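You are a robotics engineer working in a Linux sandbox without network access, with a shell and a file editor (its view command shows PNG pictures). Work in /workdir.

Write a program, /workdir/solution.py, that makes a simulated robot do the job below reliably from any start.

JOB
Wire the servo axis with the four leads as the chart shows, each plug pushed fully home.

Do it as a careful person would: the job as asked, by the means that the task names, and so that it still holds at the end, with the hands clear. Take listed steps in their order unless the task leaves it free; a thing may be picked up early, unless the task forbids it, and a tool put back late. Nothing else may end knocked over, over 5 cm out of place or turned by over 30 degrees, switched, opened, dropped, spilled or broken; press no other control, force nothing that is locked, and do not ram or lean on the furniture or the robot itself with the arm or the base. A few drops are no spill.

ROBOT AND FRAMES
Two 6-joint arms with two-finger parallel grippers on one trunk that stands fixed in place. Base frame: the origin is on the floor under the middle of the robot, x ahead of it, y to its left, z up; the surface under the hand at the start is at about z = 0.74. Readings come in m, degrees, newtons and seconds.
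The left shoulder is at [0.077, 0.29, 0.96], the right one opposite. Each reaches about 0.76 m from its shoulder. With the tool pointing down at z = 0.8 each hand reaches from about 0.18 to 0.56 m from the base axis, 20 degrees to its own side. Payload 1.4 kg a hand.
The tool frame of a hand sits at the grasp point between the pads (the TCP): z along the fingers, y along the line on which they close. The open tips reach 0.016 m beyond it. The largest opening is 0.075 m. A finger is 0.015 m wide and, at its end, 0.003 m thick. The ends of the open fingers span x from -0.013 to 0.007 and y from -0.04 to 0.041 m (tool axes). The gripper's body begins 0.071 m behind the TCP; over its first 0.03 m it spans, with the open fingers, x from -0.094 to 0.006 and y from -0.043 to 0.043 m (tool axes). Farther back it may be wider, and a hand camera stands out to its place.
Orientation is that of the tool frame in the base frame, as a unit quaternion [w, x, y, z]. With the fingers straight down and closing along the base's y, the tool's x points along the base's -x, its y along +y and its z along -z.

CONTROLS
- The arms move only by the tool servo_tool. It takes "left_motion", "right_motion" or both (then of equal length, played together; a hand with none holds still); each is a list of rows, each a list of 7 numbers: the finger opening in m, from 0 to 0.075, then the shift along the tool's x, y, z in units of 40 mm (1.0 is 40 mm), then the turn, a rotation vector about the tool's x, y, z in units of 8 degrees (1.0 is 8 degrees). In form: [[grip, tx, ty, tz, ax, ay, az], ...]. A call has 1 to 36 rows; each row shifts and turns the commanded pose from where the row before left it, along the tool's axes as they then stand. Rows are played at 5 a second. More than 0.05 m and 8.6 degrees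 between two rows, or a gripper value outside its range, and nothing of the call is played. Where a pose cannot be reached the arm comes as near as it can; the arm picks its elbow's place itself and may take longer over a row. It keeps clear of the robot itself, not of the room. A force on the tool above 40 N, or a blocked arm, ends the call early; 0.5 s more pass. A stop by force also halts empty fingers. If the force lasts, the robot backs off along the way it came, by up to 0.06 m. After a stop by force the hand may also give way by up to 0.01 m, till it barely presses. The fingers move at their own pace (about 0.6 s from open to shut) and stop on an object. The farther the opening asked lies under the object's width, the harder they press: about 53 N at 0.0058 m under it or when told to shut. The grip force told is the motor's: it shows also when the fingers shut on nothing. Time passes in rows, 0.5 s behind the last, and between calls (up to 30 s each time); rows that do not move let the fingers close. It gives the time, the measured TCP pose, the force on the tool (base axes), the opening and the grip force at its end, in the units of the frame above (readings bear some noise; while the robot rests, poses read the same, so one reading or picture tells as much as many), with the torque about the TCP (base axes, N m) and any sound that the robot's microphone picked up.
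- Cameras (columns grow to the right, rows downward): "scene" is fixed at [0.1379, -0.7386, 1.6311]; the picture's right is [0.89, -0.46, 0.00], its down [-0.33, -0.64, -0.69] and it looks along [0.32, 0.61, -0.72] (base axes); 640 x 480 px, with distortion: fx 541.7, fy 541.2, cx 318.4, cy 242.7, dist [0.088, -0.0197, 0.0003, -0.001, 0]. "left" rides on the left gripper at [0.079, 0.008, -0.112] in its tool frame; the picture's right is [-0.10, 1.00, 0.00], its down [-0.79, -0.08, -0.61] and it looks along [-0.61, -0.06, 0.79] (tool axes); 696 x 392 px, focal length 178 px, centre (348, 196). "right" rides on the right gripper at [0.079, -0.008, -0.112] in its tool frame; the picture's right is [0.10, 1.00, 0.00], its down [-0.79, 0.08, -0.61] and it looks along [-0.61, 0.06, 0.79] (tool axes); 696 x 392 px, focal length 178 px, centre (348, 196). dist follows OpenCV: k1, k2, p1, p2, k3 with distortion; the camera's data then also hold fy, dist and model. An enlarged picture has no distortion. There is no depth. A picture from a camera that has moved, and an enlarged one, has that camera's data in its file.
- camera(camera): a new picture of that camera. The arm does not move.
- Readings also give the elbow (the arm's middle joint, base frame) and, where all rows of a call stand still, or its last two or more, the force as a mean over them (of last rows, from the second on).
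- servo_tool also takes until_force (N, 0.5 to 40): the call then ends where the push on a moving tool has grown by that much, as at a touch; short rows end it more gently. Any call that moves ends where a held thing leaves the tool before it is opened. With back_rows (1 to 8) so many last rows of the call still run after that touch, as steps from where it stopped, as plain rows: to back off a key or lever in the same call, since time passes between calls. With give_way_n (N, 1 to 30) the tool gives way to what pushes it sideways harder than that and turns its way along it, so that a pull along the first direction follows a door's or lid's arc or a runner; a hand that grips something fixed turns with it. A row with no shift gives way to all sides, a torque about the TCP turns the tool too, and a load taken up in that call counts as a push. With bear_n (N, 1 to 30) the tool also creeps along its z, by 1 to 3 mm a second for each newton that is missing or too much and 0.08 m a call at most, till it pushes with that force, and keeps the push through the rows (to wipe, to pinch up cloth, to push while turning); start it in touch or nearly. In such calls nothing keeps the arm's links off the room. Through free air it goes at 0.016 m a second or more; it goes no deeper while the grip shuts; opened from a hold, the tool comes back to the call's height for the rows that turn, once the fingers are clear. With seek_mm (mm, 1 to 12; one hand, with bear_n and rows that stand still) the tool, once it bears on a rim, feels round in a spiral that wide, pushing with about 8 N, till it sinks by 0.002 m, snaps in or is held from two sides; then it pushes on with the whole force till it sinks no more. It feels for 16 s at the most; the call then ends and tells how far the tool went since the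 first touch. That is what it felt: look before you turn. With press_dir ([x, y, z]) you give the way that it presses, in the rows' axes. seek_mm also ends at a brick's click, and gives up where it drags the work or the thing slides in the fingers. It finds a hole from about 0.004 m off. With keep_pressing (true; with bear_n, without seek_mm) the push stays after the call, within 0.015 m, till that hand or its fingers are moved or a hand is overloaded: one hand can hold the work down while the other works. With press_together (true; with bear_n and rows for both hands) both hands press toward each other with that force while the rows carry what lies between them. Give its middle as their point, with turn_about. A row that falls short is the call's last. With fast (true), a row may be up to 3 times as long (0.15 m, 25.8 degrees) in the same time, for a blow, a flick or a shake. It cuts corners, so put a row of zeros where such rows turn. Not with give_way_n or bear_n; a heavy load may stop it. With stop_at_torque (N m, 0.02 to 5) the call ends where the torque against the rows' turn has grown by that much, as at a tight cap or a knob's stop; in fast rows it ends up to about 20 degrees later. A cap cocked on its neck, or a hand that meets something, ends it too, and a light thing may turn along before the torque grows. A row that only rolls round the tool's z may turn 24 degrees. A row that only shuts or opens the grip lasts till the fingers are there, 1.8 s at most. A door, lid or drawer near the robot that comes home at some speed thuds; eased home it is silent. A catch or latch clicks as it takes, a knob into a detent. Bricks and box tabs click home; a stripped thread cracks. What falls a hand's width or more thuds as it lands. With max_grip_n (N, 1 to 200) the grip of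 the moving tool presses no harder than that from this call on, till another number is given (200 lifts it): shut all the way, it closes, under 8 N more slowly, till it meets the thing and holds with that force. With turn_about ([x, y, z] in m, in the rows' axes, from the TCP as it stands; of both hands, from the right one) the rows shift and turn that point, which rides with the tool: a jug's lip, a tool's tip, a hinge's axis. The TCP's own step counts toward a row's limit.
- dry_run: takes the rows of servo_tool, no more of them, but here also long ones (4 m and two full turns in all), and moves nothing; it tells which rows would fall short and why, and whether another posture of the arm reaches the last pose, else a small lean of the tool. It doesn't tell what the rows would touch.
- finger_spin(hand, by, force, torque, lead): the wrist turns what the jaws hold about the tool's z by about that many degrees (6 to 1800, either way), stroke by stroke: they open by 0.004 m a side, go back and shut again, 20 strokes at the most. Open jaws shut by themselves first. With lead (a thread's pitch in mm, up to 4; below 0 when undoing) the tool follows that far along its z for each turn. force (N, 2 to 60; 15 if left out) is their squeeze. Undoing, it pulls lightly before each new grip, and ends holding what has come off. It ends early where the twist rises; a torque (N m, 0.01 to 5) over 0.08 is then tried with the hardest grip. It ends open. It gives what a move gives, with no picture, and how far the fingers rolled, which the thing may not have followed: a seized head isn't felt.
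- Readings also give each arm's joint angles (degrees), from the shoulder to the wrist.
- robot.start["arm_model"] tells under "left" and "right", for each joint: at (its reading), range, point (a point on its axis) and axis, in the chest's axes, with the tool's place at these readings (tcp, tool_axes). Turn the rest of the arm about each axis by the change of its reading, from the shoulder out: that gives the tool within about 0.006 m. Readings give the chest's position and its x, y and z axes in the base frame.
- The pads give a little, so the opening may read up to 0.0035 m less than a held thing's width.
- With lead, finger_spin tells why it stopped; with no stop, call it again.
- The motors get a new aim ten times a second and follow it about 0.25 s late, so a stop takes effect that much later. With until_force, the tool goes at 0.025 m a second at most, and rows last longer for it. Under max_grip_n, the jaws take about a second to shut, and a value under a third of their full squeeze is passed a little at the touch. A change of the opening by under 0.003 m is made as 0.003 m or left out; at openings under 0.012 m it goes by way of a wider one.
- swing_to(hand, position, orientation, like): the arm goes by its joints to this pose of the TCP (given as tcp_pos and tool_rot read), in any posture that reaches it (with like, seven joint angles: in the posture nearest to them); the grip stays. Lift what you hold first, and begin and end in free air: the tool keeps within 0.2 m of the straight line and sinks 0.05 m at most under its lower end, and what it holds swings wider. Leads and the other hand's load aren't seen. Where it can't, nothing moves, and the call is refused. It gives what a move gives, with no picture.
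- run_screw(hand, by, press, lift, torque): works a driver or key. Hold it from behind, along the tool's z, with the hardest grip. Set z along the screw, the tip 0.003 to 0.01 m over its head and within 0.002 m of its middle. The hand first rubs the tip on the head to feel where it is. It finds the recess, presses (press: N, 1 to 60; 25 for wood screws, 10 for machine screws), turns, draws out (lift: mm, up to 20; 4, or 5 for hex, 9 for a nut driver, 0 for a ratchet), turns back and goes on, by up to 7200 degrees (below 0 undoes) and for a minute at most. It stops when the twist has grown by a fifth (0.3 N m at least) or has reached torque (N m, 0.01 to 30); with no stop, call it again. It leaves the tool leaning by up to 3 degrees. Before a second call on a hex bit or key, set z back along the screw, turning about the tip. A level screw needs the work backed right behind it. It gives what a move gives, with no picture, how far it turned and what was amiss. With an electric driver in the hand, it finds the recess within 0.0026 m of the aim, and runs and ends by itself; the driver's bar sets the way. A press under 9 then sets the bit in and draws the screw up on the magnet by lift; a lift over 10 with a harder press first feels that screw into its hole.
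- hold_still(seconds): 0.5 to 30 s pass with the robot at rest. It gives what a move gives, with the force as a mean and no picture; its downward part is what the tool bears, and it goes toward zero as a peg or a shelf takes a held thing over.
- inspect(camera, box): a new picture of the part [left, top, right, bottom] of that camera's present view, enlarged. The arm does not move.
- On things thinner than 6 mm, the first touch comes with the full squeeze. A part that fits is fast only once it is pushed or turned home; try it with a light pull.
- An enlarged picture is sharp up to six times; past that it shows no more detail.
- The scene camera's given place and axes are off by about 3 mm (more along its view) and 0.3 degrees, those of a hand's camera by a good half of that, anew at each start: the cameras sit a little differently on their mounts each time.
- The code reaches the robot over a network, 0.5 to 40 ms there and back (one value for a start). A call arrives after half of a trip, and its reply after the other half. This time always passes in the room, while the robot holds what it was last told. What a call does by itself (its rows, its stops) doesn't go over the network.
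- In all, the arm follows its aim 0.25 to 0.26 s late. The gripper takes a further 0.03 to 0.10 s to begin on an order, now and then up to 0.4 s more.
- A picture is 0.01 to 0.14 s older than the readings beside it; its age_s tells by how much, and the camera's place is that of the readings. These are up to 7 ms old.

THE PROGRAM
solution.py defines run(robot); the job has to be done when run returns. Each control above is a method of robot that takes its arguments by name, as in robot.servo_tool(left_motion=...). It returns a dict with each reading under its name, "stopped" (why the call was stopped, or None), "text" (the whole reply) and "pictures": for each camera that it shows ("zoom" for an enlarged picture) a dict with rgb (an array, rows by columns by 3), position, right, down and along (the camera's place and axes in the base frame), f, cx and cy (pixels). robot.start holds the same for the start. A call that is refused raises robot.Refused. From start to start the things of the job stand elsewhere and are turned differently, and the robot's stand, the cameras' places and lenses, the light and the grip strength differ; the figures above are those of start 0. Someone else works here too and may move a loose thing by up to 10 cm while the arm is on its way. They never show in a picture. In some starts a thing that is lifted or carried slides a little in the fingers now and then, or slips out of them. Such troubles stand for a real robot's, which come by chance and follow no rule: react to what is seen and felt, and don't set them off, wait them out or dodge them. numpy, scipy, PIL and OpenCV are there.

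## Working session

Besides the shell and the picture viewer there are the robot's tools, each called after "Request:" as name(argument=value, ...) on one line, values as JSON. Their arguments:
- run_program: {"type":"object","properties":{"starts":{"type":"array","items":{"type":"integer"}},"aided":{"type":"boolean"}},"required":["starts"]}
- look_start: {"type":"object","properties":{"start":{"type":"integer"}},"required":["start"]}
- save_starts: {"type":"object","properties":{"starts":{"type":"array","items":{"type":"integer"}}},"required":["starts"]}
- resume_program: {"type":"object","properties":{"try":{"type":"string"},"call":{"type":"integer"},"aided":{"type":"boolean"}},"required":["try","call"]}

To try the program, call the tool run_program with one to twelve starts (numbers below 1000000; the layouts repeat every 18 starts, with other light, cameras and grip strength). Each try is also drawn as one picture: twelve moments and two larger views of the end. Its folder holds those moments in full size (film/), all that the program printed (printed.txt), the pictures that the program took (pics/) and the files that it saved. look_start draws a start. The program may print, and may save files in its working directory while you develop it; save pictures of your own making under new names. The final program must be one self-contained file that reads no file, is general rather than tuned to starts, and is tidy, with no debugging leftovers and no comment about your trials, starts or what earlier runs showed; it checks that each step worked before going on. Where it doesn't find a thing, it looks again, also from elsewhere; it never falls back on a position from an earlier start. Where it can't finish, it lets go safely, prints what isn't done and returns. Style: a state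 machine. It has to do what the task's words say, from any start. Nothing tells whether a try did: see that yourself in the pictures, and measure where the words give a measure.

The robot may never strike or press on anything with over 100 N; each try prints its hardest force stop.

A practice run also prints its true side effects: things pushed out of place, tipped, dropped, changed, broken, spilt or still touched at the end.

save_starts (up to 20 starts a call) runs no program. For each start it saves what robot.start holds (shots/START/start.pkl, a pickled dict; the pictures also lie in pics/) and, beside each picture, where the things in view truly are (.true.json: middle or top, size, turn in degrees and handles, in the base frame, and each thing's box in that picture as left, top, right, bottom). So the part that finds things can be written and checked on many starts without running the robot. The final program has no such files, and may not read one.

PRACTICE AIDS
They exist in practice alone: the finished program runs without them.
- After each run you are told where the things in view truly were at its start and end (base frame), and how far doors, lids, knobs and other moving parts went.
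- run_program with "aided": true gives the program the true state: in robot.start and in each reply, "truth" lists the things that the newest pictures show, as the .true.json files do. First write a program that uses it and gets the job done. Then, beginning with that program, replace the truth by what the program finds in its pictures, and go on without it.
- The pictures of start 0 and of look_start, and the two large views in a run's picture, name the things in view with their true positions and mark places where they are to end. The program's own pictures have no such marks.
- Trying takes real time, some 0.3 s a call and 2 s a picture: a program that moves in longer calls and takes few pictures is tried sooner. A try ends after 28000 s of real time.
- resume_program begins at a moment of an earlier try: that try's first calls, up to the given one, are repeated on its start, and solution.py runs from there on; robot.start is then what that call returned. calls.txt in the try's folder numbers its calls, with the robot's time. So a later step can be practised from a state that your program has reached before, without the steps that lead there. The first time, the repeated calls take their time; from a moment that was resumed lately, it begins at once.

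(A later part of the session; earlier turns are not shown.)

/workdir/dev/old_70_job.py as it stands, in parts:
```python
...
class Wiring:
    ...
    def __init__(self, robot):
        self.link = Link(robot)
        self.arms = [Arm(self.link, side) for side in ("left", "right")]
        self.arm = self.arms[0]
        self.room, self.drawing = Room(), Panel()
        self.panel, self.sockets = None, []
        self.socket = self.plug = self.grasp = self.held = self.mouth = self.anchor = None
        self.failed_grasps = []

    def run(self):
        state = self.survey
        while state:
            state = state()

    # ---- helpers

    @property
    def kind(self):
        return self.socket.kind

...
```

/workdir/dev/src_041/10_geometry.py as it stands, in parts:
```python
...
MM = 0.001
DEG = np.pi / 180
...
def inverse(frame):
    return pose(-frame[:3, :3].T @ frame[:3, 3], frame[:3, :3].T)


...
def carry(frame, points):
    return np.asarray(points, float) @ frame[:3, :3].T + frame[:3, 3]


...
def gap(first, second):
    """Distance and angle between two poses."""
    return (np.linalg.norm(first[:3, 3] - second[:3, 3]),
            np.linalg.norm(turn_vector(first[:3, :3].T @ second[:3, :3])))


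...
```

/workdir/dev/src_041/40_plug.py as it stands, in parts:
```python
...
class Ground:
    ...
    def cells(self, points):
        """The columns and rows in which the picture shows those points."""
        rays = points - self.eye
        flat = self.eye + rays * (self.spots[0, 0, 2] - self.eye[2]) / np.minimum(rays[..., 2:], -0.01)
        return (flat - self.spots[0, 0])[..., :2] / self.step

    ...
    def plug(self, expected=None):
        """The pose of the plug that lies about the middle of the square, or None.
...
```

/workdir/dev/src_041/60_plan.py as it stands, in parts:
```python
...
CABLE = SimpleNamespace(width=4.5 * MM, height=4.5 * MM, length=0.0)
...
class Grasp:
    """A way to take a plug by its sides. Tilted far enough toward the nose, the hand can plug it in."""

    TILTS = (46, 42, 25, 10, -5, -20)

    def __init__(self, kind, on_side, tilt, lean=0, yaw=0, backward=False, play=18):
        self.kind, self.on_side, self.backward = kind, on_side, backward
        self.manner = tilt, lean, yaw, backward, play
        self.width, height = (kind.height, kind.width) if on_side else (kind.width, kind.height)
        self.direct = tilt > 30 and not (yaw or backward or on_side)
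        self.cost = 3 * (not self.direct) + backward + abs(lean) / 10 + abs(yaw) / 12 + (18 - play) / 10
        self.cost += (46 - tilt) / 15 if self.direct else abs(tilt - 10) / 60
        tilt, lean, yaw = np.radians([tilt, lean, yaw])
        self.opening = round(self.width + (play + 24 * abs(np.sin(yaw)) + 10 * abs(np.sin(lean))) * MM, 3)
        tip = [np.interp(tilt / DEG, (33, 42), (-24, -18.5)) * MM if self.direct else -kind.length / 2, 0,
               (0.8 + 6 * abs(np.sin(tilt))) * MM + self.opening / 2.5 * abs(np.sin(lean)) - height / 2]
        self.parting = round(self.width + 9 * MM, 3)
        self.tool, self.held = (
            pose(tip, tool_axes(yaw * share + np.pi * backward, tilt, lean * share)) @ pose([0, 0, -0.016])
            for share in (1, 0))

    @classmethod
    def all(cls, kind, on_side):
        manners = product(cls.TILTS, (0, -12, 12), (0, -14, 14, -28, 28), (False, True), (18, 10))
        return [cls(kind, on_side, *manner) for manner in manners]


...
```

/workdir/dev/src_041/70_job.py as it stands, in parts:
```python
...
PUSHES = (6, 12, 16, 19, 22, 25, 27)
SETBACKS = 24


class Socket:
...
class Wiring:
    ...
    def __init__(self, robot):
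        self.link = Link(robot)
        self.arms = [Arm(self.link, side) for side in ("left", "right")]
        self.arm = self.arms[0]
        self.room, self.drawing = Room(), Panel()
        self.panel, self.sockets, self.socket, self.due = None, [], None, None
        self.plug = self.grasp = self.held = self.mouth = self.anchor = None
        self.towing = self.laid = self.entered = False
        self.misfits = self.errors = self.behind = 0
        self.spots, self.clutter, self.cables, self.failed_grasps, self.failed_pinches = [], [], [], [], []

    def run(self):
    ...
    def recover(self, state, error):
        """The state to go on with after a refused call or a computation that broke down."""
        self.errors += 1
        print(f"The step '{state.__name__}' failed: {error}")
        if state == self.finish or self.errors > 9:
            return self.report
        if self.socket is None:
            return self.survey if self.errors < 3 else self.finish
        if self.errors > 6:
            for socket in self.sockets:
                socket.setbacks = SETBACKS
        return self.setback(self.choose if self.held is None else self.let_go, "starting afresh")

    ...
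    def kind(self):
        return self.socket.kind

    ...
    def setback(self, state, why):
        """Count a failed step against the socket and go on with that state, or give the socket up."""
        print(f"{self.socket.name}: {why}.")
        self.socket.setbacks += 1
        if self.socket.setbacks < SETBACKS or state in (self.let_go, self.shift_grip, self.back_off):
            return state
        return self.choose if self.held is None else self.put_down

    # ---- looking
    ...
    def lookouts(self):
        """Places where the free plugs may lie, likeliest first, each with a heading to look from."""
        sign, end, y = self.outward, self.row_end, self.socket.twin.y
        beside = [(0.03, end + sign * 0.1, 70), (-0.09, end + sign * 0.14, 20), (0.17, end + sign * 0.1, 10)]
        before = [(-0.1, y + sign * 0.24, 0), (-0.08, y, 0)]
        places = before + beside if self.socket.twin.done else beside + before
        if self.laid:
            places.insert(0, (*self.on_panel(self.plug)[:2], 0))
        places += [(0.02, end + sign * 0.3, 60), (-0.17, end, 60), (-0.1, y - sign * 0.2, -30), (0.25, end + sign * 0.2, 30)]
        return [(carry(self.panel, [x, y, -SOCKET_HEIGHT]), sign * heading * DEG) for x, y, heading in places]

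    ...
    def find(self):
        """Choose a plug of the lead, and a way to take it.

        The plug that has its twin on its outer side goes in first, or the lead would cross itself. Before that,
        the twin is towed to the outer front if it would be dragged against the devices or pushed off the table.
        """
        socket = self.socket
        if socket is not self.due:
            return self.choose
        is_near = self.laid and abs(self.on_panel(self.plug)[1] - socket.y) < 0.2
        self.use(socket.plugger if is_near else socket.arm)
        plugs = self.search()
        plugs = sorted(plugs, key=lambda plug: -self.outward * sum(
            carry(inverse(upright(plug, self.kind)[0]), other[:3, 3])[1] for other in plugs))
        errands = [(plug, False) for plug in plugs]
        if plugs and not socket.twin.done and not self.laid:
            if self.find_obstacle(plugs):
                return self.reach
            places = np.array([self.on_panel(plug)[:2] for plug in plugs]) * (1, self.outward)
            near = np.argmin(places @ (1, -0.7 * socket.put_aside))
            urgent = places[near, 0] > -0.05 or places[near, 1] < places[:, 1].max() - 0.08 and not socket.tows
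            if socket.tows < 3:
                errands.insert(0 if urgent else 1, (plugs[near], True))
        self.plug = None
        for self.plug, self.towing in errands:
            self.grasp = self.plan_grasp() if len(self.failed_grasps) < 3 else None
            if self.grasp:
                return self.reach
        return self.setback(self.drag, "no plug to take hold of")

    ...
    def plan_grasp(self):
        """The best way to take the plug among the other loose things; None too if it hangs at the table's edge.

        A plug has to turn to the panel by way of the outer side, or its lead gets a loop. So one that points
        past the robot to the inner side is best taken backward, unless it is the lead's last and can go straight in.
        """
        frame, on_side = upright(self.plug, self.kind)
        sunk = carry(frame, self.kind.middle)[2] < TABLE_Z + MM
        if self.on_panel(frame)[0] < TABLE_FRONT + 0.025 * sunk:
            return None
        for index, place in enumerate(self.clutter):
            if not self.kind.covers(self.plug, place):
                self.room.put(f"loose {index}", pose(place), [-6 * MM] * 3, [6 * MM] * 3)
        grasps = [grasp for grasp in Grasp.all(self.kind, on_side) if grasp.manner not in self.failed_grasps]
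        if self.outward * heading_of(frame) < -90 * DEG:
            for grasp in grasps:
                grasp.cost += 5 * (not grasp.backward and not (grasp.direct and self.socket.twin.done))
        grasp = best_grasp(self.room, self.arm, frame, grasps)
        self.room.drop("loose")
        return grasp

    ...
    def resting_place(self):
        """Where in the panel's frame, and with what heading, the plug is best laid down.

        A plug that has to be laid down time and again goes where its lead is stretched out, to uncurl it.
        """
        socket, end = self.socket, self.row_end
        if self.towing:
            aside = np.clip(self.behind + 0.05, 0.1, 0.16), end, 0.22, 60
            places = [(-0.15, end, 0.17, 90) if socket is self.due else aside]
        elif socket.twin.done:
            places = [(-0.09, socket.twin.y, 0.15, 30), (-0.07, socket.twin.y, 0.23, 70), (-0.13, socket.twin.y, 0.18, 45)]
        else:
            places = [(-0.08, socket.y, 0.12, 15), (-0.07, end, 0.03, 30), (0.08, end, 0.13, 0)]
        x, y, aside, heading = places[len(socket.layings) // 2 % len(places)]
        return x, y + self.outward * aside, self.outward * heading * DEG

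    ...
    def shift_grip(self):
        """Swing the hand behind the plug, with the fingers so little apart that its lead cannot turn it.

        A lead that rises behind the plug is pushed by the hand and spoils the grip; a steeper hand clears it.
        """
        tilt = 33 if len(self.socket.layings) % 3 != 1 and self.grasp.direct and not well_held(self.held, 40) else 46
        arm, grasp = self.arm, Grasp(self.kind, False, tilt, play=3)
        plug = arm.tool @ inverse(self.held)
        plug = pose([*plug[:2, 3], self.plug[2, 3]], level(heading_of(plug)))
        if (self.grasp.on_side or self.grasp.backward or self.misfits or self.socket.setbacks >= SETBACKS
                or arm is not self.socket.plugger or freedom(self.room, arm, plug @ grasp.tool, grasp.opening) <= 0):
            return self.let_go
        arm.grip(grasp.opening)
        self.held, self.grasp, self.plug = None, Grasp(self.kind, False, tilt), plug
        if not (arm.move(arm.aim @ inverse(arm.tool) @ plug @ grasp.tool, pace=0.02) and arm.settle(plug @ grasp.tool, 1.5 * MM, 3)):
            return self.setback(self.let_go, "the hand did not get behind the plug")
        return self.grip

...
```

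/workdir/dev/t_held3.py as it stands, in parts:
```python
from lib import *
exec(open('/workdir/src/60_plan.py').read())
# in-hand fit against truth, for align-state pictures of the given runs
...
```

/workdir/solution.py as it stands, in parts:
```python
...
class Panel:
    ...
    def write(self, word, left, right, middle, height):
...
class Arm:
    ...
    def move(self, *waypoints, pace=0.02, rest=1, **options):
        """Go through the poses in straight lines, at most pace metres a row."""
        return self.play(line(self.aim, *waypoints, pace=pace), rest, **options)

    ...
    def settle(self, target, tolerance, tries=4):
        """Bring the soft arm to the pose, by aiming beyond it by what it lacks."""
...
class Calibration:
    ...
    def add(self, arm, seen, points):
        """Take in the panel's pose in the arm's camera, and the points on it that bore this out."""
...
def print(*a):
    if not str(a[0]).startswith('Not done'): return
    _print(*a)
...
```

View /workdir/v/m.png

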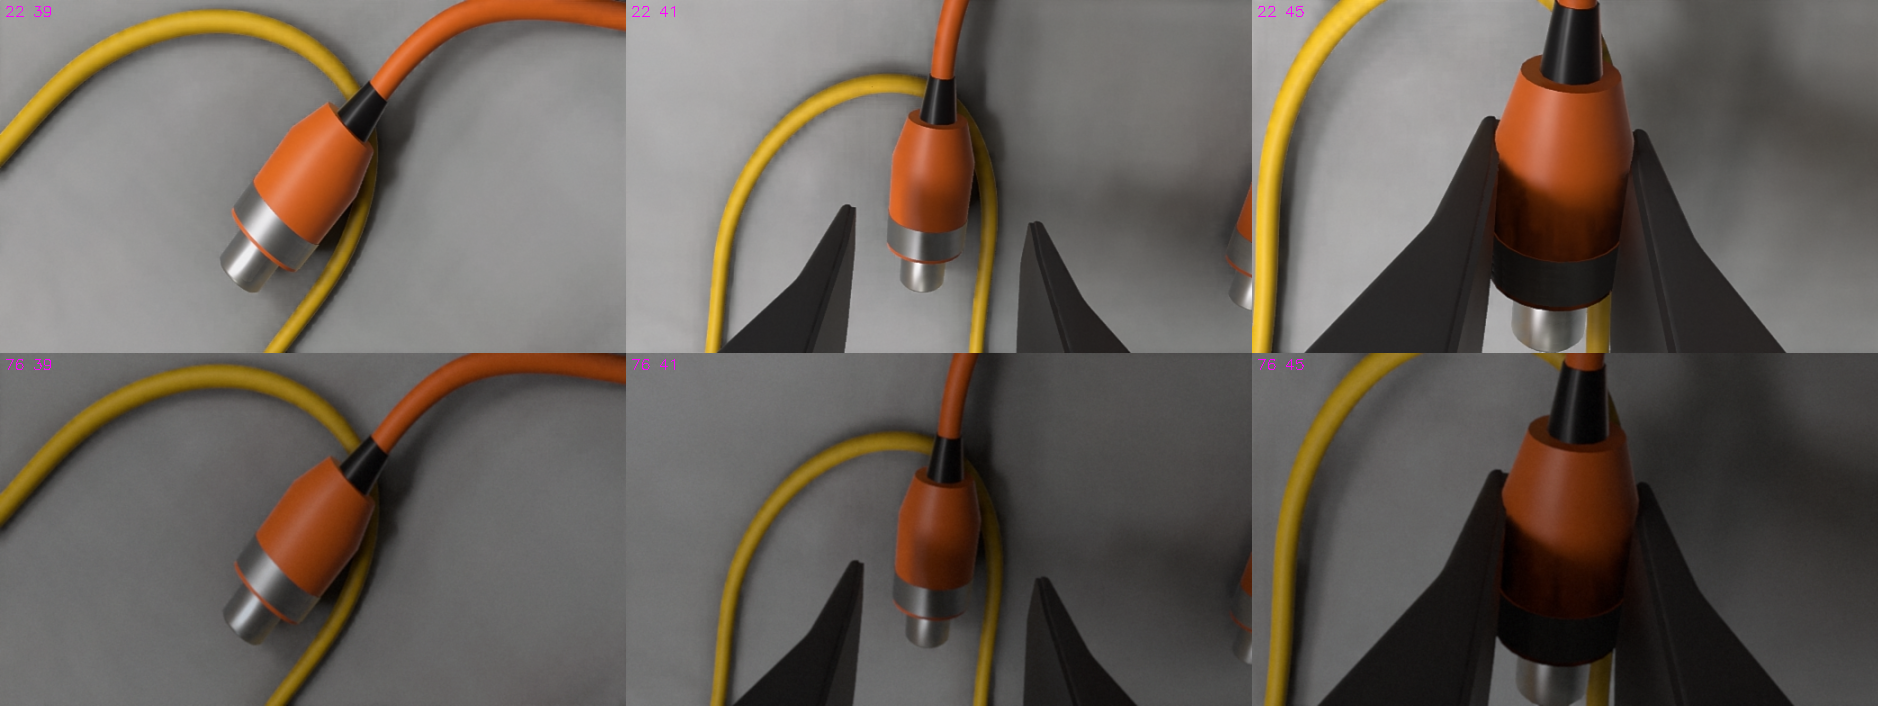

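```bash
cd /workdir; sed -n 80,160p src/10_geometry.py; cat src/20_view.py src/42_chart.py; sed -n 215,350p src/40_plug.py
```

```text
def grid(*ranges):
    """Every combination of the ranges' values, one a row."""
    return np.stack(np.meshgrid(*ranges), -1).reshape(-1, len(ranges))


def line(origin, *waypoints, pace):
    """Poses along straight lines through the waypoints, at most pace metres apart."""
    poses = []
    for target in waypoints:
        distance, angle = gap(origin, target)
        count = max(1, int(np.ceil(max(distance / pace, angle / min(7.5 * DEG, 5 * pace)))))
        poses += [blend(origin, target, (i + 1) / count) for i in range(count)]
        origin = target
    return poses


class Kinematics:
    """Forward and inverse kinematics of one arm. Joint angles are as the motors read them."""

    STIFFNESS = np.array([80, 80, 80, 10.5, 9, 10])

    def __init__(self, model, chest):
        self.used = [i for i, (low, high) in enumerate(model["range"]) if high > low]
        self.zero = np.radians(model["at"])[self.used]
        self.low, self.high = np.radians(model["range"])[self.used].T
        self.points = carry(chest, model["point"])[self.used]
        axes = np.array(model["axis"])[self.used] @ chest[:3, :3].T
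        self.axes = axes / np.linalg.norm(axes, axis=1, keepdims=True)
        tool = Rotation.from_matrix(np.array(model["tool_axes"]).T).as_matrix()
        self.tool = chest @ pose(model["tcp"], tool)
        self.offsets, self.footing = np.zeros(len(self.used)), np.eye(4)

    def chain(self, angles, frame):
        points, axes = [], []
        for point, axis, change in zip(self.points, self.axes, angles - self.zero):
            points.append(frame[:3, :3] @ point + frame[:3, 3])
            axes.append(frame[:3, :3] @ axis)
            spin = turn(axis * change)
            frame = frame @ pose(point - spin @ point, spin)
        return frame @ self.tool, np.array(points), np.array(axes)

    def forward(self, angles):
        """The tool's true pose, and each joint's point and axis."""
        return self.chain(angles + self.offsets, self.footing)

    def shift(self, angles, change):
        """The motion of the tool that goes with that change of the joints."""
        return self.forward(angles + change)[0] @ inverse(self.forward(angles)[0])

    def misreading(self, angles):
        """What turns a true pose of the tool into the one that the motors read."""
        return self.chain(angles, np.eye(4))[0] @ inverse(self.forward(angles)[0])

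    def lead(self, angles, force, at):
        """How far the soft joints must be aimed ahead to press with that force at that point."""
        _, points, axes = self.forward(angles)
        return np.sum(axes * np.cross(at - points, force), axis=1) / self.STIFFNESS

    def solve(self, target, angles):
        """Joint angles for the tool pose, starting from the given ones, or None."""
        for _ in range(30):
            tool, points, axes = self.forward(angles)
            error = np.r_[target[:3, 3] - tool[:3, 3],
                          0.2 * cv2.Rodrigues(target[:3, :3] @ tool[:3, :3].T)[0].ravel()]
            if np.linalg.norm(error) < 0.3 * MM:
                return angles
            jacobian = np.c_[np.cross(axes, tool[:3, 3] - points), 0.2 * axes].T
            step = np.linalg.solve(jacobian.T @ jacobian + 1e-4 * np.eye(len(angles)), jacobian.T @ error)
            angles = np.clip(angles + step * min(1.0, 0.4 / np.abs(step).max()), self.low, self.high)
        return None

    def posture(self, target):
        """Joint angles for the tool pose, wherever the arm stands now, or None."""
        bearing, known = (np.arctan2(*(point - self.points[0])[1::-1]) for point in (target[:3, 3], self.points[3]))
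        base = self.zero[0] + self.axes[0, 2] * wrap(bearing - known)
        return self.solve(target, np.r_[base, np.radians([30, 90, 50, 90, 0])])

    def margin(self, angles):
        """How far the posture is from the nearest joint stop and from a stretched or folded elbow."""
        return min(np.min(angles - self.low), np.min(self.high - angles), angles[2] - 12 * DEG, 165 * DEG - angles[2])


# ---------------------------------------------------------------- pictures and pose fitting

class View:
    """One undistorted picture. Poses of things in it are given in the camera's frame."""

    def __init__(self, picture, balance=np.ones(3)):
        self.rgb = picture["rgb"].astype(np.float32) * balance.astype(np.float32)
        self.f = picture["f"]
        self.centre = np.array([picture["cx"], picture["cy"]]) - 0.5
        self.size = np.array(self.rgb.shape[1::-1])
        axes = np.c_[picture["right"], picture["down"], picture["along"]]
        self.camera = pose(picture["position"], Rotation.from_matrix(axes).as_matrix())
        self.grey = cv2.cvtColor(self.rgb, cv2.COLOR_RGB2GRAY)

    def pixels(self, frame, points):
        seen = carry(frame, points)
        return self.f * seen[..., :2] / np.maximum(seen[..., 2:], 0.01) + self.centre

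    def holds(self, pixels, border=0):
        return np.all((pixels >= border) & (pixels <= self.size - 1 - border), axis=-1)

    def ray(self, pixel):
        flat = (np.asarray(pixel) - self.centre) / self.f
        return np.concatenate([flat, np.ones_like(flat[..., :1])], axis=-1)

    def on_level(self, pixels, height):
        """Where the pixels' rays meet the level plane at that height, in the base frame."""
        rays = self.ray(pixels) @ self.camera[:3, :3].T
        return self.camera[:3, 3] + rays * (height - self.camera[2, 3]) / np.minimum(rays[..., 2:], -0.02)


def sample(image, pixels):
    pixels = pixels.astype(np.float32)
    return cv2.remap(image, pixels[..., 0], pixels[..., 1], cv2.INTER_LINEAR, borderMode=cv2.BORDER_REPLICATE)


def peak_shift(before, at, after):
    """Where the parabola through three values peaks, from the middle one."""
    return np.clip(0.5 * (before - after) / np.minimum(before + after - 2 * at, -1e-9), -0.5, 0.5)


def fit_pose(view, frame, points, targets, normals, weights, scale, prior):
    """Move the frame till its points meet the targets along the normals; outliers count little.

    prior is (pose, six standard deviations along and about that pose's axes). Gives the frame
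    and the points' misses in pixels.
    """
    expected, spread = rigid(prior[0]), prior[1]
    offset = inverse(expected) @ frame
    drift = np.r_[offset[:3, 3], turn_vector(offset)]
    for _ in range(8):
        seen = carry(frame, points)
        miss = np.sum(normals * (view.pixels(frame, points) - targets), axis=1)
        slope = np.c_[normals, -np.sum(normals * seen[:, :2], axis=1) / seen[:, 2]]
        slope = slope * (view.f / seen[:, 2:]) @ expected[:3, :3]
        jacobian = np.c_[slope, np.cross(points @ turn(drift[3:]).T, slope)]
        trust = weights / (scale ** 2 + miss ** 2) / (1 + (miss / (3 * scale)) ** 2)
        drift -= np.linalg.solve(jacobian.T @ (jacobian * trust[:, None]) + np.diag(spread ** -2.0),
                                 jacobian.T @ (trust * miss) + drift / spread ** 2)
        frame = expected @ pose(drift[:3], turn(drift[3:]))
    return frame, np.sum(normals * (view.pixels(frame, points) - targets), axis=1)


def spread_of(millimetres, degrees):
    return np.r_[np.broadcast_to(millimetres, 3) * MM, np.broadcast_to(degrees, 3) * DEG]


# ---------------------------------------------------------------- the chart
# Its frame has y to the left and z up the leaning sheet, with the origin in the middle of the
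# bottom edge. The drive is drawn as a blue field, and a wire leaves each used socket downward.

CHART_LEAN = 28 * DEG
CHART_FIELD = np.array([(0, 58, 201), (0, -119, 201), (0, -119, 129), (0, 58, 129)]) * MM
CHART_SOCKETS = dict(zip(SOCKETS, np.array([175, 124, 87, 43, 7, -29, -64, -100, -143, -185]) * MM))


def find_chart(view):
    """The chart's pose in the base frame and the sockets that it gives each lead, or None."""
    def frame_of(values):
        return pose([*values[:2], TABLE_Z], level(values[2], -CHART_LEAN))

    for pixels in blue_patches(view):
        ring = cv2.convexHull(pixels.astype(np.float32))
        corners = cv2.approxPolyDP(ring, 0.025 * cv2.arcLength(ring, True), True)[:, 0]
        if len(corners) != 4 or not view.holds(corners, 2).all():
            continue
        spots = view.on_level(corners, TABLE_Z + 0.145)
        start = [*spots[:, :2].mean(axis=0), 0]
        fits = [least_squares(lambda values: (view.pixels(inverse(view.camera) @ frame_of(values), CHART_FIELD)
                                              - np.roll(corners[::way], shift, 0)).ravel(), start, max_nfev=20)
                for way in (1, -1) for shift in range(4)]
        fit = min(fits, key=lambda fit: fit.cost)
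        if np.abs(fit.fun).max() < 0.015 * cv2.arcLength(ring, True) and abs(fit.x[2]) < 45 * DEG:
            wiring = read_chart(view, frame_of(fit.x))
            return wiring and (frame_of(fit.x), wiring)
    return None


def read_chart(view, chart):
    """For each lead, the two fitting sockets under which the chart has most of its colour."""
    strip = np.stack(np.meshgrid(0, np.arange(-14, 15), np.arange(112, 124)), -1)[:, 0] * MM
    wiring = {}
    for name, kind in KINDS.items():
        tints = {socket: np.max(sample(view.rgb @ kind.tint, view.pixels(
            inverse(view.camera) @ chart, strip + [0, CHART_SOCKETS[socket], 0])).mean(axis=1))
            for socket, (_, colour) in SOCKETS.items() if colour == name}
        ranked = sorted(tints, key=tints.get, reverse=True)
        if len(ranked) > 2 and tints[ranked[1]] < tints[ranked[2]] + 15:
            return None
        wiring[name] = ranked[:2]
    return wiring
        """The columns and rows in which the picture shows those points."""
        rays = points - self.eye
        flat = self.eye + rays * (self.spots[0, 0, 2] - self.eye[2]) / np.minimum(rays[..., 2:], -0.01)
        return (flat - self.spots[0, 0])[..., :2] / self.step

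    def stencil(self, plug):
        """The gain of each map round a plug with that pose, scaled so that a perfect match gives about 1."""
        corner = self.cells(carry(plug, self.kind.middle)) - self.border
        parts, eye = self.kind.parts + [self.kind.cable], carry(inverse(plug), self.eye)
        labels = np.zeros((2 * self.border + 1,) * 2, np.uint8)
        for index in np.argsort([-abs(eye[0] - part.points[:, 0].mean()) for part in parts]):
            hull = cv2.convexHull(np.round(8 * (self.cells(carry(plug, parts[index].points)) - corner)).astype(np.int32))
            cv2.fillConvexPoly(labels, hull, int(index) + 2, shift=3)
        labels[(cv2.dilate(labels, self.disc(10 * MM)) > 0) & (cv2.dilate(labels, self.disc(2 * MM)) == 0)] = 1
        gains = np.array([(0, 0, 0), self.GAINS["around"], *(self.GAINS[part.look] for part in parts)], np.float32)[labels]
        return gains / np.float32(1 + np.sum(gains[..., :2] > 0))

    def likeness(self, plug):
        middle = tuple(map(float, self.cells(carry(plug, self.kind.middle))))
        return np.sum(self.stencil(plug) * cv2.getRectSubPix(self.maps, (2 * self.border + 1,) * 2, middle))

    def likely(self, attitudes, count):
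        """The few poses with these attitudes that cover the colours best."""
        spots = self.spots[self.border:-self.border, self.border:-self.border]
        centre = spots.mean(axis=(0, 1))
        remote = 0.3 * np.linalg.norm(spots - centre, axis=2) / 0.05
        found = []
        for axes in attitudes:
            plug = pose(centre, axes) @ pose(-self.kind.middle)
            scores = cv2.matchTemplate(self.maps, self.stencil(plug), cv2.TM_CCORR) - remote
            best = np.unravel_index(scores.argmax(), scores.shape)
            found.append((scores[best], pose(spots[best] - centre) @ plug))
        chosen = []
        for _, plug in sorted(found, key=lambda entry: -entry[0]):
            if len(chosen) < count and all(gap(plug, other)[0] > 0.012 or gap(plug, other)[1] > 25 * DEG for other in chosen):
                chosen.append(plug)
        return chosen

    def plug(self, expected=None):
        """The pose of the plug that lies about the middle of the square, or None.

        An expected attitude is tried first. Most plugs lie flat, so other attitudes have to fit clearly better.
        """
        def all_round(pitches, rolls):
            return [level(*np.radians([heading, pitch, roll])) for heading in range(0, 360, 12) for pitch in pitches
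                    for roll in rolls if roll == 0 or not self.kind.is_round]

        rounds = [(all_round([0], [0]), 0.0), (all_round([0], [90]), 0.06),
                  (all_round([-25, 25], [0, 90]) + all_round([0], [-40, 40]), 0.15)]
        if expected is not None:
            rounds.insert(0, ([level(heading * DEG) @ expected[:3, :3] for heading in (-8, 0, 8)], -0.12))
        camera, best, support, found = self.view.camera, 1.4, 0.0, None
        for attitudes, handicap in rounds:
            if handicap > 0.1 and support > 0.85:
                break
            for guess in self.likely(attitudes, 3):
                guess = inverse(camera) @ guess
                frame, body, nose = track_plug(self.view, guess, self.kind, (guess, spread_of(6, 10)), 4 * MM)
                score = self.likeness(camera @ frame) + body + 0.4 * nose - handicap
                if score > best:
                    best, support, found = score, body, camera @ frame
        return found


class Edges:
    """How clearly the picture changes across a direction: in any way, and away from a lead's colour."""

    def __init__(self, view, tint, blur):
        smooth = np.log(cv2.GaussianBlur(view.rgb, (0, 0), blur) + 12)
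        down, right = (blur * np.gradient(smooth, axis=axis) for axis in (0, 1))
        self.tensor = np.dstack([(a * b).sum(axis=2) for a, b in ((right, right), (right, down), (down, down))])
        self.fading = -np.dstack([right @ tint, down @ tint])

    def across(self, pixels, normals, coloured):
        """How clear an edge lies at each point of an outline; from -0.2 to 1."""
        xx, xy, yy = np.moveaxis(sample(self.tensor, pixels), -1, 0)
        x, y = normals.T
        square = np.maximum(xx * x * x + 2 * xy * x * y + yy * y * y, 0)
        change = np.maximum(np.sqrt(square) - np.sqrt(np.maximum(xx + yy - square, 0)), 0)
        fading = np.sum(sample(self.fading, pixels) * normals, axis=-1)
        change, fading = change / (change + 0.06), np.maximum(fading / (np.abs(fading) + 0.02), -0.2)
        return np.where(coloured, 0.3 * change + 0.7 * fading, change)


def held_plug(view, kind, expected):
    """The pose in the view of the plug between the fingers, and how clearly it shows (0 to 1).

    It may have slid along the pads or turned about the grip; less often it is wedged askew.
    """
    def frame_at(shift, angles):
        return expected @ pose(kind.middle + shift, level(*angles)) @ pose(-kind.middle)

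    # blur in mm; then steps, and their number to either side, for x, y, z in mm and yaw, pitch, roll in degrees
    stages = ((0.4, (3, 0.6, 0.6, 5, 4, 0), (2, 1, 16, 2, 8, 0)), (0.3, (2, 0.4, 0.4, 2.5, 2, 4), (1, 2, 2, 1, 1, 3)),
              (0.17, (1, 0.2, 0.2, 1, 1, 1.3), (3, 3, 5, 2, 3, 1)))
    best, sharpness = np.zeros(6), view.f / expected[2, 3]
    count = len(outline_points(view, expected, kind)[0])
    for blur, steps, halves in stages:
        edges, found = Edges(view, kind.tint, blur * MM * sharpness), []
        ranges = [middle + step * np.arange(-half, half + 1)
                  for middle, step, half in zip(best, np.multiply(steps, spread_of(1, 1)), halves)]
        shifts = grid(*ranges[:3])
        for angles in grid(*ranges[3:5], [0] if kind.is_round else ranges[5]):
            frame = frame_at(best[:3], angles)
            points, normals, owners = outline_points(view, frame, kind, *kind.rims)
            apart = cdist(*[view.pixels(frame, points)] * 2) > 1.2 * MM * sharpness
            single = np.all(apart | (owners[:, None] <= owners), axis=1)
            pixels = view.pixels(expected, carry(inverse(expected) @ frame, points[single]) + (shifts - best[:3])[:, None])
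            clear = edges.across(pixels, normals[single], owners[single] == 0)
            slid = (shifts[:, 0] / 0.004) ** 2 + (shifts[:, 2] / 0.003) ** 2 + (angles[1] / (5 * DEG)) ** 2
            askew = np.sum((angles[::2] / (2 * DEG)) ** 2)
            scores = (clear - 0.25).sum(axis=1) / count - 0.035 * np.log1p(slid) - 0.02 * np.log1p(askew)
            index = np.argmax(scores)
            found.append((scores[index], clear[index].mean(), *shifts[index], *angles))
        clarity, best = max(found)[1], np.array(max(found)[2:])
    return frame_at(best[:3], best[3:]), clarity


def proud_by(view, kind, home):
    """How far a plug stands out of the socket that has that pose in the view, its yaw, and how clearly it shows."""
    edges, found = Edges(view, kind.tint, 0.3 * MM * view.f / home[2, 3]), []
    points, normals, owners = outline_points(view, home, kind)
    points, normals, owners = (values[owners != 1] for values in (points, normals, owners))
    shifts = grid(np.arange(-12, 1.1, 0.25), np.arange(-1, 1.1, 0.25), 0) * MM
    for yaw in np.arange(-12, 13, 3) * DEG:
        pixels = view.pixels(home, points @ level(yaw).T + shifts[:, None])
        clear = edges.across(pixels, normals, owners == 0).mean(axis=1)
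        found.append((-shifts[clear.argmax(), 0], yaw, clear.max()))
    return max(found, key=lambda entry: entry[2])


def upright(plug, kind):
    """The plug's frame, rolled so that z points up, and whether fingers that close level will have it on its side."""
    roll = np.arctan2(plug[2, 1], plug[2, 2])
    on_side = not kind.is_round and abs(wrap(2 * roll)) / 2 > np.arctan2(kind.height, kind.width)
    return plug @ pose(axes=level(0, 0, -roll)), on_side
```

```bash
cd /workdir; cat src/30_panel.py; awk 'length>120{print FILENAME":"FNR": "length}' src/*.py; python3 -m pyflakes --version 2>&1 | head -1
```

```text
# ---------------------------------------------------------------- the devices' front panel
# The four fronts lie in one plane. Its frame has x into the devices, y to the left and z up,
# with the origin in the drive's middle socket. The tables below are in millimetres.

SOCKET_HEIGHT, TABLE_FRONT = 45 * MM, -230 * MM
# left edge, right edge, grey of the front, grey of its lettering
FRONTS = ((308, 234, 85, 200), (220, 126, 175, 40), (112, -112, 68, 205), (-126, -210, 48, 215))
# left edge, right edge, front, back, height of the top
CASES = ((308, 234, 0, 112, 35), (220, 126, 0, 102, 35), (112, -112, 0, 122, 35), (102, -102, 6, 116, 45),
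         (-126, -210, 0, 135, 42))
ROW_MIDDLE, ROW_HALF = 49 * MM, 259 * MM
OPENINGS = {"red": (18.0, 9.9), "green": (13.7, 9.9), "yellow": (17.0, 7.3), "orange": (13.7, 13.7)}
SOCKETS = {
    "supply OUT": (271, "red"),
    "controller PC": (195, "green"),
    "controller NET": (151, "green"),
    "drive 24 V": (86, "red"),
    "drive IN": (43, "green"),
    "drive OUT": (0, "green"),
    "drive ENC": (-43, "yellow"),
    "drive MOTOR": (-86, "orange"),
    "motor ENC": (-146, "yellow"),
    "motor MOTOR": (-190, "orange"),
}
# word, left end, right end, height of its middle, height of its letters
WORDS = (
    ("OUT", 282.3, 259.4, 21.2, 7.7), ("PC", 201.9, 187.9, 21.2, 7.7), ("NET", 161.7, 139.9, 21.2, 7.7),
    ("24 V", 97.4, 74.7, 21.2, 7.7), ("IN", 47.9, 38.2, 21.1, 7.7), ("OUT", 11.3, -11.6, 21.2, 7.7),
    ("ENC", -32, -54.2, 21.2, 7.7), ("MOTOR", -68.2, -104.3, 21.1, 7),
    ("ENC", -135, -157.3, 21.2, 7.7), ("MOTOR", -172.2, -208.3, 21.1, 7),
    ("POWER", 303.5, 273, -28.6, 5.8), ("SUPPLY", 270.2, 238.2, -28.7, 5.8),
    ("CONTROLLER", 214.7, 131.3, -28.7, 8.3), ("AXIS", 46.3, 9, -28.8, 11.4),
    ("DRIVE", 2.7, -45.7, -28.8, 11.4), ("SERVO", -130.2, -165, -28.8, 7),
    ("MOTOR", -168.9, -205.6, -28.8, 7),
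)
# the typeface: where a letter's ink begins and ends, and how far the next letter begins
LETTERS = {
    "A": (5, 142, 148), "C": (8, 140, 148), "D": (14, 139, 148), "E": (14, 129, 137), "I": (14, 43, 57),
    "L": (14, 119, 125), "M": (14, 157, 171), "N": (14, 134, 148), "O": (8, 151, 159), "P": (14, 130, 137),
    "R": (14, 144, 148), "S": (6, 129, 137), "T": (2, 123, 125), "U": (12, 135, 148), "V": (1, 135, 137),
    "W": (0, 193, 193), "X": (2, 135, 137), "Y": (3, 133, 137), "2": (7, 106, 114), "4": (3, 113, 114),
    " ": (0, 0, 57),
}
KERNING = {"TO": -4, "LY": -19, "RV": -4}


def blue_patches(view):
    """The pixels of the picture's largest blue patches."""
    hue, saturation, value = cv2.split(cv2.cvtColor(view.rgb, cv2.COLOR_RGB2HSV))
    blue = ((np.abs(hue - 218) < 28) & (saturation > 0.3) & (value > 25)).astype(np.uint8)
    _, labels, stats, _ = cv2.connectedComponentsWithStats(blue)
    return [np.argwhere(labels == label)[:, ::-1] for label in 1 + np.argsort(-stats[1:, cv2.CC_STAT_AREA])[:4]]


class Panel:
    """A drawing of the fronts, and the search for it in pictures."""

    LEFT, TOP, WIDTH, HEIGHT, FINE = 330, 45, 560, 100, 10

    def __init__(self):
        self.drawing = np.full((self.HEIGHT * self.FINE, self.WIDTH * self.FINE), 60, np.float32)
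        self.words, self.marks, self.scaled = [], [], {}
        for left, right, grey, _ in FRONTS:
            self.patch(left, right, 0, 80)[:] = grey
        for word in WORDS:
            self.write(*word)
        for place, colour in SOCKETS.values():
            self.outline(place, colour)

    def patch(self, left, right, middle, height):
        x0, x1, y0, y1 = (int(round(self.FINE * v)) for v in (
            self.LEFT - left, self.LEFT - right, self.TOP - middle - height / 2, self.TOP - middle + height / 2))
        return self.drawing[y0:y1, x0:x1]

    def write(self, word, left, right, middle, height):
        font = ImageFont.load_default(100)
        ink = next(front[3] for front in FRONTS if front[0] > left > front[1])
        starts = np.cumsum([0] + [LETTERS[a][2] + KERNING.get(a + b, 0) for a, b in zip(word, word[1:])])
        spans = starts[:, None] + np.array([LETTERS[letter][:2] for letter in word])
        spans = np.interp(spans, (spans[0, 0], spans[-1, 1]), (left, right))
        self.words.append(((left + right) / 2, middle, left - right + 3, height + 4))
        for letter, (begin, end) in zip(word, spans):
            if letter == " ":
                continue
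            image = Image.new("L", (160, 160))
            ImageDraw.Draw(image).text((20, 20), letter, 255, font, stroke_width=3)
            patch = self.patch(begin, end, middle, height)
            cover = cv2.resize(np.array(image.crop(image.getbbox()), np.float32) / 255, patch.shape[::-1],
                               interpolation=cv2.INTER_AREA)
            patch += cover * (ink - patch)
            self.marks.append(((begin + end) / 2, middle, max(begin - end + 2, 7), height + 3))

    def outline(self, place, colour):
        width, height = OPENINGS[colour]
        patch = self.patch(place + 12, place - 12, 0, 24)
        z, y = np.abs(np.indices(patch.shape) + 0.5 - 12 * self.FINE) / self.FINE
        beyond = np.hypot(y, z) - width / 2 if colour == "orange" else np.maximum(y - width / 2, z - height / 2)
        patch += np.clip(0.5 + (0.33 - beyond) * self.FINE, 0, 1) * (min(150, 260 - 0.8 * patch.max()) - patch)
        patch += np.clip(0.5 - (0.33 + beyond) * self.FINE, 0, 1) * (42 - patch)
        self.marks.append((place, 0, width + 3, height + 3))

    def match(self, view, frame, boxes, reach, fine, least):
        """Find each box of the drawing within reach mm of where the frame puts it.

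        Gives the boxes' middles on the panel, their pixels in the picture and their likeness.
        """
        if fine not in self.scaled:
            size = (int(self.WIDTH * fine), int(self.HEIGHT * fine))
            self.scaled[fine] = cv2.GaussianBlur(cv2.resize(self.drawing, size, interpolation=cv2.INTER_AREA),
                                                 (0, 0), 0.7)
        points, pixels, scores = [], [], []
        ry, rz = np.ceil(np.broadcast_to(reach, 2) * fine).astype(int)
        for y, z, width, height in boxes:
            corners = np.array([(0, y + a * width / 2, z + b * height / 2) for a in (-1, 1) for b in (-1, 1)]) * MM
            if not view.holds(view.pixels(frame, corners), -min(ry, rz) / 2).all():
                continue
            x0, x1 = (int(round((self.LEFT - y + a * width / 2) * fine)) for a in (-1, 1))
            y0, y1 = (int(round((self.TOP - z + a * height / 2) * fine)) for a in (-1, 1))
            ys, zs = np.meshgrid(self.LEFT - (np.arange(x0 - ry, x1 + ry) + 0.5) / fine,
                                 self.TOP - (np.arange(y0 - rz, y1 + rz) + 0.5) / fine)
            flat = sample(view.grey, view.pixels(frame, np.stack([0 * ys, ys, zs], -1) * MM))
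            score = cv2.matchTemplate(cv2.GaussianBlur(flat, (0, 0), 0.6), self.scaled[fine][y0:y1, x0:x1],
                                      cv2.TM_CCOEFF_NORMED)
            _, best, _, (a, b) = cv2.minMaxLoc(score)
            if best < least or not (0 < a < 2 * ry and 0 < b < 2 * rz):
                continue
            shift = np.array([0, a - ry + peak_shift(*score[b, a - 1:a + 2]),
                              b - rz + peak_shift(*score[b - 1:b + 2, a])]) / fine
            points.append(np.array([0, y, z]) * MM)
            pixels.append(view.pixels(frame, points[-1] - shift * MM))
            scores.append(best)
        return np.reshape(points, (-1, 3)), np.reshape(pixels, (-1, 2)), np.array(scores)

    @staticmethod
    def adjust(view, frame, points, pixels, scores, scale, prior):
        normals = np.tile(np.eye(2), (len(points), 1))
        weights = np.repeat(scores ** 4 * np.where(points[:, 2] == 0, 4.0, 1.0), 2)
        for widen in (6, 2.5, 1):
            frame, miss = fit_pose(view, frame, np.repeat(points, 2, 0), np.repeat(pixels, 2, 0), normals,
                                   weights, scale * widen, prior)
        return frame, np.hypot(*miss.reshape(-1, 2).T) < 3 * scale

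    def locate(self, view, guess, reach, doubt):
        """The panel's pose in the view and the points on it that bear this out; None if not found.

        reach is how many mm the guess may be off along the panel, doubt how many degrees it may be turned.
        """
        axis = inverse(guess) @ np.r_[view.ray(view.size / 2), 0]
        eye = inverse(guess)[:3, 3]
        aim = np.array([0, np.clip(eye[1] - eye[0] * axis[1] / max(axis[0], 0.3), -0.2, 0.3), 0])
        sharpness = view.f * MM / carry(guess, aim)[2]
        centred = guess @ pose(aim)
        prior = (centred, spread_of(np.max(reach) + 3, doubt))
        fine = float(np.clip(np.round(2 * sharpness) / 2, 1.5, 4))
        stages = [(self.marks, 3.0, fine, 0.7, 0.35), (self.marks, 1.2, fine, 0.75, 0.15)]
        if np.max(reach) > 3:
            stages[:0] = [(self.words, reach, 1.0, 0.6, 1.5), (self.words, 6.0, 1.5, 0.6, 0.7)]
        frame, backed = centred, None
        for boxes, search, scale, least, noise in stages:
            points, pixels, scores = self.match(view, frame @ pose(-aim), boxes, search, scale, least)
            if len(points) == 0:
                continue
            frame, good = self.adjust(view, frame, points - aim, pixels, scores, max(noise * sharpness, 0.25), prior)
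            backed = points[good]
        if backed is None or len(backed) < 6:
            return None
        return frame @ pose(-aim), backed

    def discover(self, view):
        """Like locate, but with no guess: it starts from the long blue front of the drive."""
        best = None
        for pixels in blue_patches(view)[:2]:
            middle = np.median(view.on_level(pixels, TABLE_Z + 0.04)[:, :2], axis=0)
            if not 0.2 < middle[0] < 0.8:
                continue
            for heading in np.arange(-32, 33, 8) * DEG:
                guess = pose([*middle, TABLE_Z + SOCKET_HEIGHT], level(heading))
                found = self.locate(view, inverse(view.camera) @ guess, (45, 25), 6)
                if found and (best is None or len(found[1]) > len(best[1])):
                    best = found
        return best and self.locate(view, best[0], 3, 5)
src/40_plug.py:226: 121
src/40_plug.py:229: 123
src/40_plug.py:249: 126
src/40_plug.py:322: 123
src/70_job.py:294: 125
src/70_job.py:480: 123
src/70_job.py:556: 133
python3.13: No module named pyflakes
```

```bash
cd /workdir; python3 - <<'E'
def edit(p,*pairs):
    s=open(p).read()
    for a,b in pairs:
        assert s.count(a)==1,(s.count(a),a)
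        s=s.replace(a,b)
    open(p,'w').write(s)
edit('src/60_plan.py',
('''Tilted far enough toward the nose, the hand can plug it in."""
''','''Tilted far enough toward the nose, the hand can plug it in.

    In a shallow grasp the fingertips stay above any cable that runs beside the plug.
    """
'''),
("backward=False, play=18):","backward=False, play=18, shallow=False):"),
("self.manner = tilt, lean, yaw, backward, play\n","self.manner = tilt, lean, yaw, backward, play, shallow\n"),
("not (yaw or backward or on_side)","not (yaw or backward or on_side or shallow)"),
('''        tip = [np.interp(tilt / DEG, (33, 42), (-24, -18.5)) * MM if self.direct else -kind.length / 2, 0,
               (0.8 + 6 * abs(np.sin(tilt))) * MM + self.opening / 2.5 * abs(np.sin(lean)) - height / 2]
''','''        above = (0.8 + 6 * abs(np.sin(tilt))) * MM + self.opening / 2.5 * abs(np.sin(lean)) + shallow * CABLE.height
        along = np.interp(tilt / DEG, (33, 42), (-24, -18.5)) * MM if self.direct else -kind.length / 2
        tip = along, 0, above - height / 2
'''),
("def all(cls, kind, on_side):","def all(cls, kind, on_side, shallow=False):"),
("[cls(kind, on_side, *manner) for","[cls(kind, on_side, *manner, shallow) for"))
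edit('src/70_job.py',
("SETBACKS = 24\n","SETBACKS = 24\nTIME_LIMIT = 2100\n"),
('''        grasps = [grasp for grasp in Grasp.all(self.kind, on_side) if grasp.manner not in self.failed_grasps]
''','''        shallow = self.socket is not self.due or len(self.failed_grasps) == 1
        grasps = [grasp for grasp in Grasp.all(self.kind, on_side, shallow) if grasp.manner not in self.failed_grasps]
'''),
('''        if self.errors > 6:
            for socket in self.sockets:
                socket.setbacks = SETBACKS
''',''),
('''        self.socket.setbacks += 1
''','''        self.socket.setbacks += 1
        if self.errors > 6 or self.link.readings["time"] > TIME_LIMIT:
            for socket in self.sockets:
                socket.setbacks = SETBACKS
'''),
('''        self.panel, self.sockets, self.socket, self.due = None, [], None, None
        self.plug = self.grasp = self.held = self.mouth = self.anchor = None
        self.towing = self.laid = self.entered = False
        self.misfits = self.errors = self.behind = 0
        self.spots, self.clutter, self.cables, self.failed_grasps, self.failed_pinches = [], [], [], [], []
''','''        self.panel, self.sockets = None, []
        self.due = None         # the socket whose turn it is
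        self.socket = None      # the socket whose lead is being handled
        self.plug = None        # the plug's pose when it was last seen or laid down
        self.grasp = None
        self.held = None        # the tool's pose in the held plug's frame
        self.mouth = None       # the socket's pose, measured from close by
        self.anchor = None      # the tool's pose from which the plug is pressed
        self.behind = 0.0       # how far behind the panel the due lead reaches
        self.towing = self.laid = self.entered = False
        self.misfits = self.errors = 0
        self.spots, self.clutter, self.cables = [], [], []
        self.failed_grasps, self.failed_pinches = [], []
'''),
('''        places = before + beside if self.socket.twin.done else beside + before
''','''        afar = [(0.02, end + sign * 0.3, 60), (-0.17, end, 60), (-0.1, y - sign * 0.2, -30),
                (0.25, end + sign * 0.2, 30)]
        places = (before + beside if self.socket.twin.done else beside + before) + afar
'''),
('''        places += [(0.02, end + sign * 0.3, 60), (-0.17, end, 60), (-0.1, y - sign * 0.2, -30), (0.25, end + sign * 0.2, 30)]
''',''),
('''        socket, end = self.socket, self.row_end
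        if self.towing:
            aside = np.clip(self.behind + 0.05, 0.1, 0.16), end, 0.22, 60
            places = [(-0.15, end, 0.17, 90) if socket is self.due else aside]
        elif socket.twin.done:
            places = [(-0.09, socket.twin.y, 0.15, 30), (-0.07, socket.twin.y, 0.23, 70), (-0.13, socket.twin.y, 0.18, 45)]
''','''        socket, twin, end = self.socket, self.socket.twin, self.row_end
        if socket is not self.due:
            places = [(np.clip(self.behind + 0.05, 0.1, 0.16), end, 0.22, 60)]
        elif self.towing:
            places = [(-0.15, end, 0.17, 90)]
        elif twin.done:
            places = [(-0.09, twin.y, 0.15, 30), (-0.07, twin.y, 0.23, 70), (-0.13, twin.y, 0.18, 45)]
'''),
('''        if not (arm.move(arm.aim @ inverse(arm.tool) @ plug @ grasp.tool, pace=0.02) and arm.settle(plug @ grasp.tool, 1.5 * MM, 3)):
''','''        target = plug @ grasp.tool
        if not (arm.move(arm.aim @ inverse(arm.tool) @ target, pace=0.02) and arm.settle(target, 1.5 * MM, 3)):
'''),
("urgent = places[near, 0] > -0.05 or places[near, 1] < places[:, 1].max() - 0.08 and not socket.tows",
 "urgent = places[near, 0] > -0.05 or (places[near, 1] < places[:, 1].max() - 0.08 and not socket.tows)"))
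edit('src/40_plug.py',
('''            hull = cv2.convexHull(np.round(8 * (self.cells(carry(plug, parts[index].points)) - corner)).astype(np.int32))
            cv2.fillConvexPoly(labels, hull, int(index) + 2, shift=3)
''','''            cells = self.cells(carry(plug, parts[index].points)) - corner
            cv2.fillConvexPoly(labels, cv2.convexHull(np.round(8 * cells).astype(np.int32)), int(index) + 2, shift=3)
'''),
('''        gains = np.array([(0, 0, 0), self.GAINS["around"], *(self.GAINS[part.look] for part in parts)], np.float32)[labels]
''','''        gains = np.float32([(0, 0, 0), self.GAINS["around"], *(self.GAINS[part.look] for part in parts)])[labels]
'''),
('''            if len(chosen) < count and all(gap(plug, other)[0] > 0.012 or gap(plug, other)[1] > 25 * DEG for other in chosen):
''','''            gaps = (gap(plug, other) for other in chosen)
            if len(chosen) < count and all(distance > 0.012 or angle > 25 * DEG for distance, angle in gaps):
'''),
('''            pixels = view.pixels(expected, carry(inverse(expected) @ frame, points[single]) + (shifts - best[:3])[:, None])
''','''            turned = carry(inverse(expected) @ frame, points[single])
            pixels = view.pixels(expected, turned + (shifts - best[:3])[:, None])
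'''))
s=open('src/10_geometry.py').read()
open('src/10_geometry.py','w').write('''"""Wire the servo axis with its four leads as the chart shows.

The hands' cameras find the devices' front panel, which also serves to calibrate the arms, and read the chart. Then,
socket by socket, a plug is found on the table, taken from behind, felt into its socket, pushed till it snaps home
and looked at. The state machine is the class Wiring at the end of this file.
"""

'''+s)
E
awk 'length>120{print FILENAME":"FNR": "length}' src/*.py
dev/build.sh; python3 - <<'E'
import ast,re
src=open('/workdir/solution.py').read(); t=ast.parse(src)
names=set()
for n in ast.walk(t):
    if isinstance(n,(ast.FunctionDef,ast.ClassDef)): names.add(n.name)
    if isinstance(n,ast.Attribute) and isinstance(n.ctx,ast.Store): names.add(n.attr)
    if isinstance(n,ast.Name) and isinstance(n.ctx,ast.Store): names.add(n.id)
    if isinstance(n,ast.alias): names.add(n.asname or n.name)
print([n for n in names if len(re.findall(r'\b'+n+r'\b',src))<2])
# locals assigned but never read
for f in ast.walk(t):
    if isinstance(f,ast.FunctionDef):
        st={n.id for n in ast.walk(f) if isinstance(n,ast.Name) and isinstance(n.ctx,ast.Store)}|{a.arg for a in f.args.args}
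        ld={n.id for n in ast.walk(f) if isinstance(n,ast.Name) and isinstance(n.ctx,ast.Load)}
        if st-ld-{'_','self'}: print(f.name,st-ld-{'_','self'})
E
cd dev; python3 t_obst.py
```

```text
[]
040_start310 yellow True drive MOTOR -0.02 (10, 0, 14, False, 18, True)
    [ 100. -220.  -60.] [ 553.6 -522.5  750. ] [-61.3   0.    0. ]
    [ 100. -220.  -30.] [ 553.6 -522.5  750. ] [-31.3   0.    0. ]
040_start320 yellow True drive MOTOR 0.11 (10, 0, 0, False, 18, True)
    [ 160. -180.  -90.] [ 632.7 -468.4  750. ] [-90.   0.   0.]
    [ 140. -220.  -90.] [ 612.7 -508.4  750. ] [-90.   0.   0.]
040_start320 green True drive 24 V 0.095 (-20, 0, 0, False, 18, True)
    [144.8 220.  120. ] [616.9 449.6 748. ] [120.   0.   0.]
    [144.8 260.  120. ] [616.8 489.6 748. ] [120.   0.   0.]
040_start311 green True drive 24 V 0.108 (10, 0, 0, False, 18, True)
    [158.3 180.   90. ] [620.8 515.1 748. ] [90.6  0.   0. ]
    [158.3 140.   60. ] [621.3 475.1 748. ] [60.6  0.   0. ]
040_start314 green True drive 24 V 0.003 (10, 0, 0, False, 18, True)
    [100. 220.  90.] [636.  433.6 748. ] [88.7  0.   0. ]
    [100. 180.  60.] [635.1 393.6 748. ] [58.7  0.   0. ]
```

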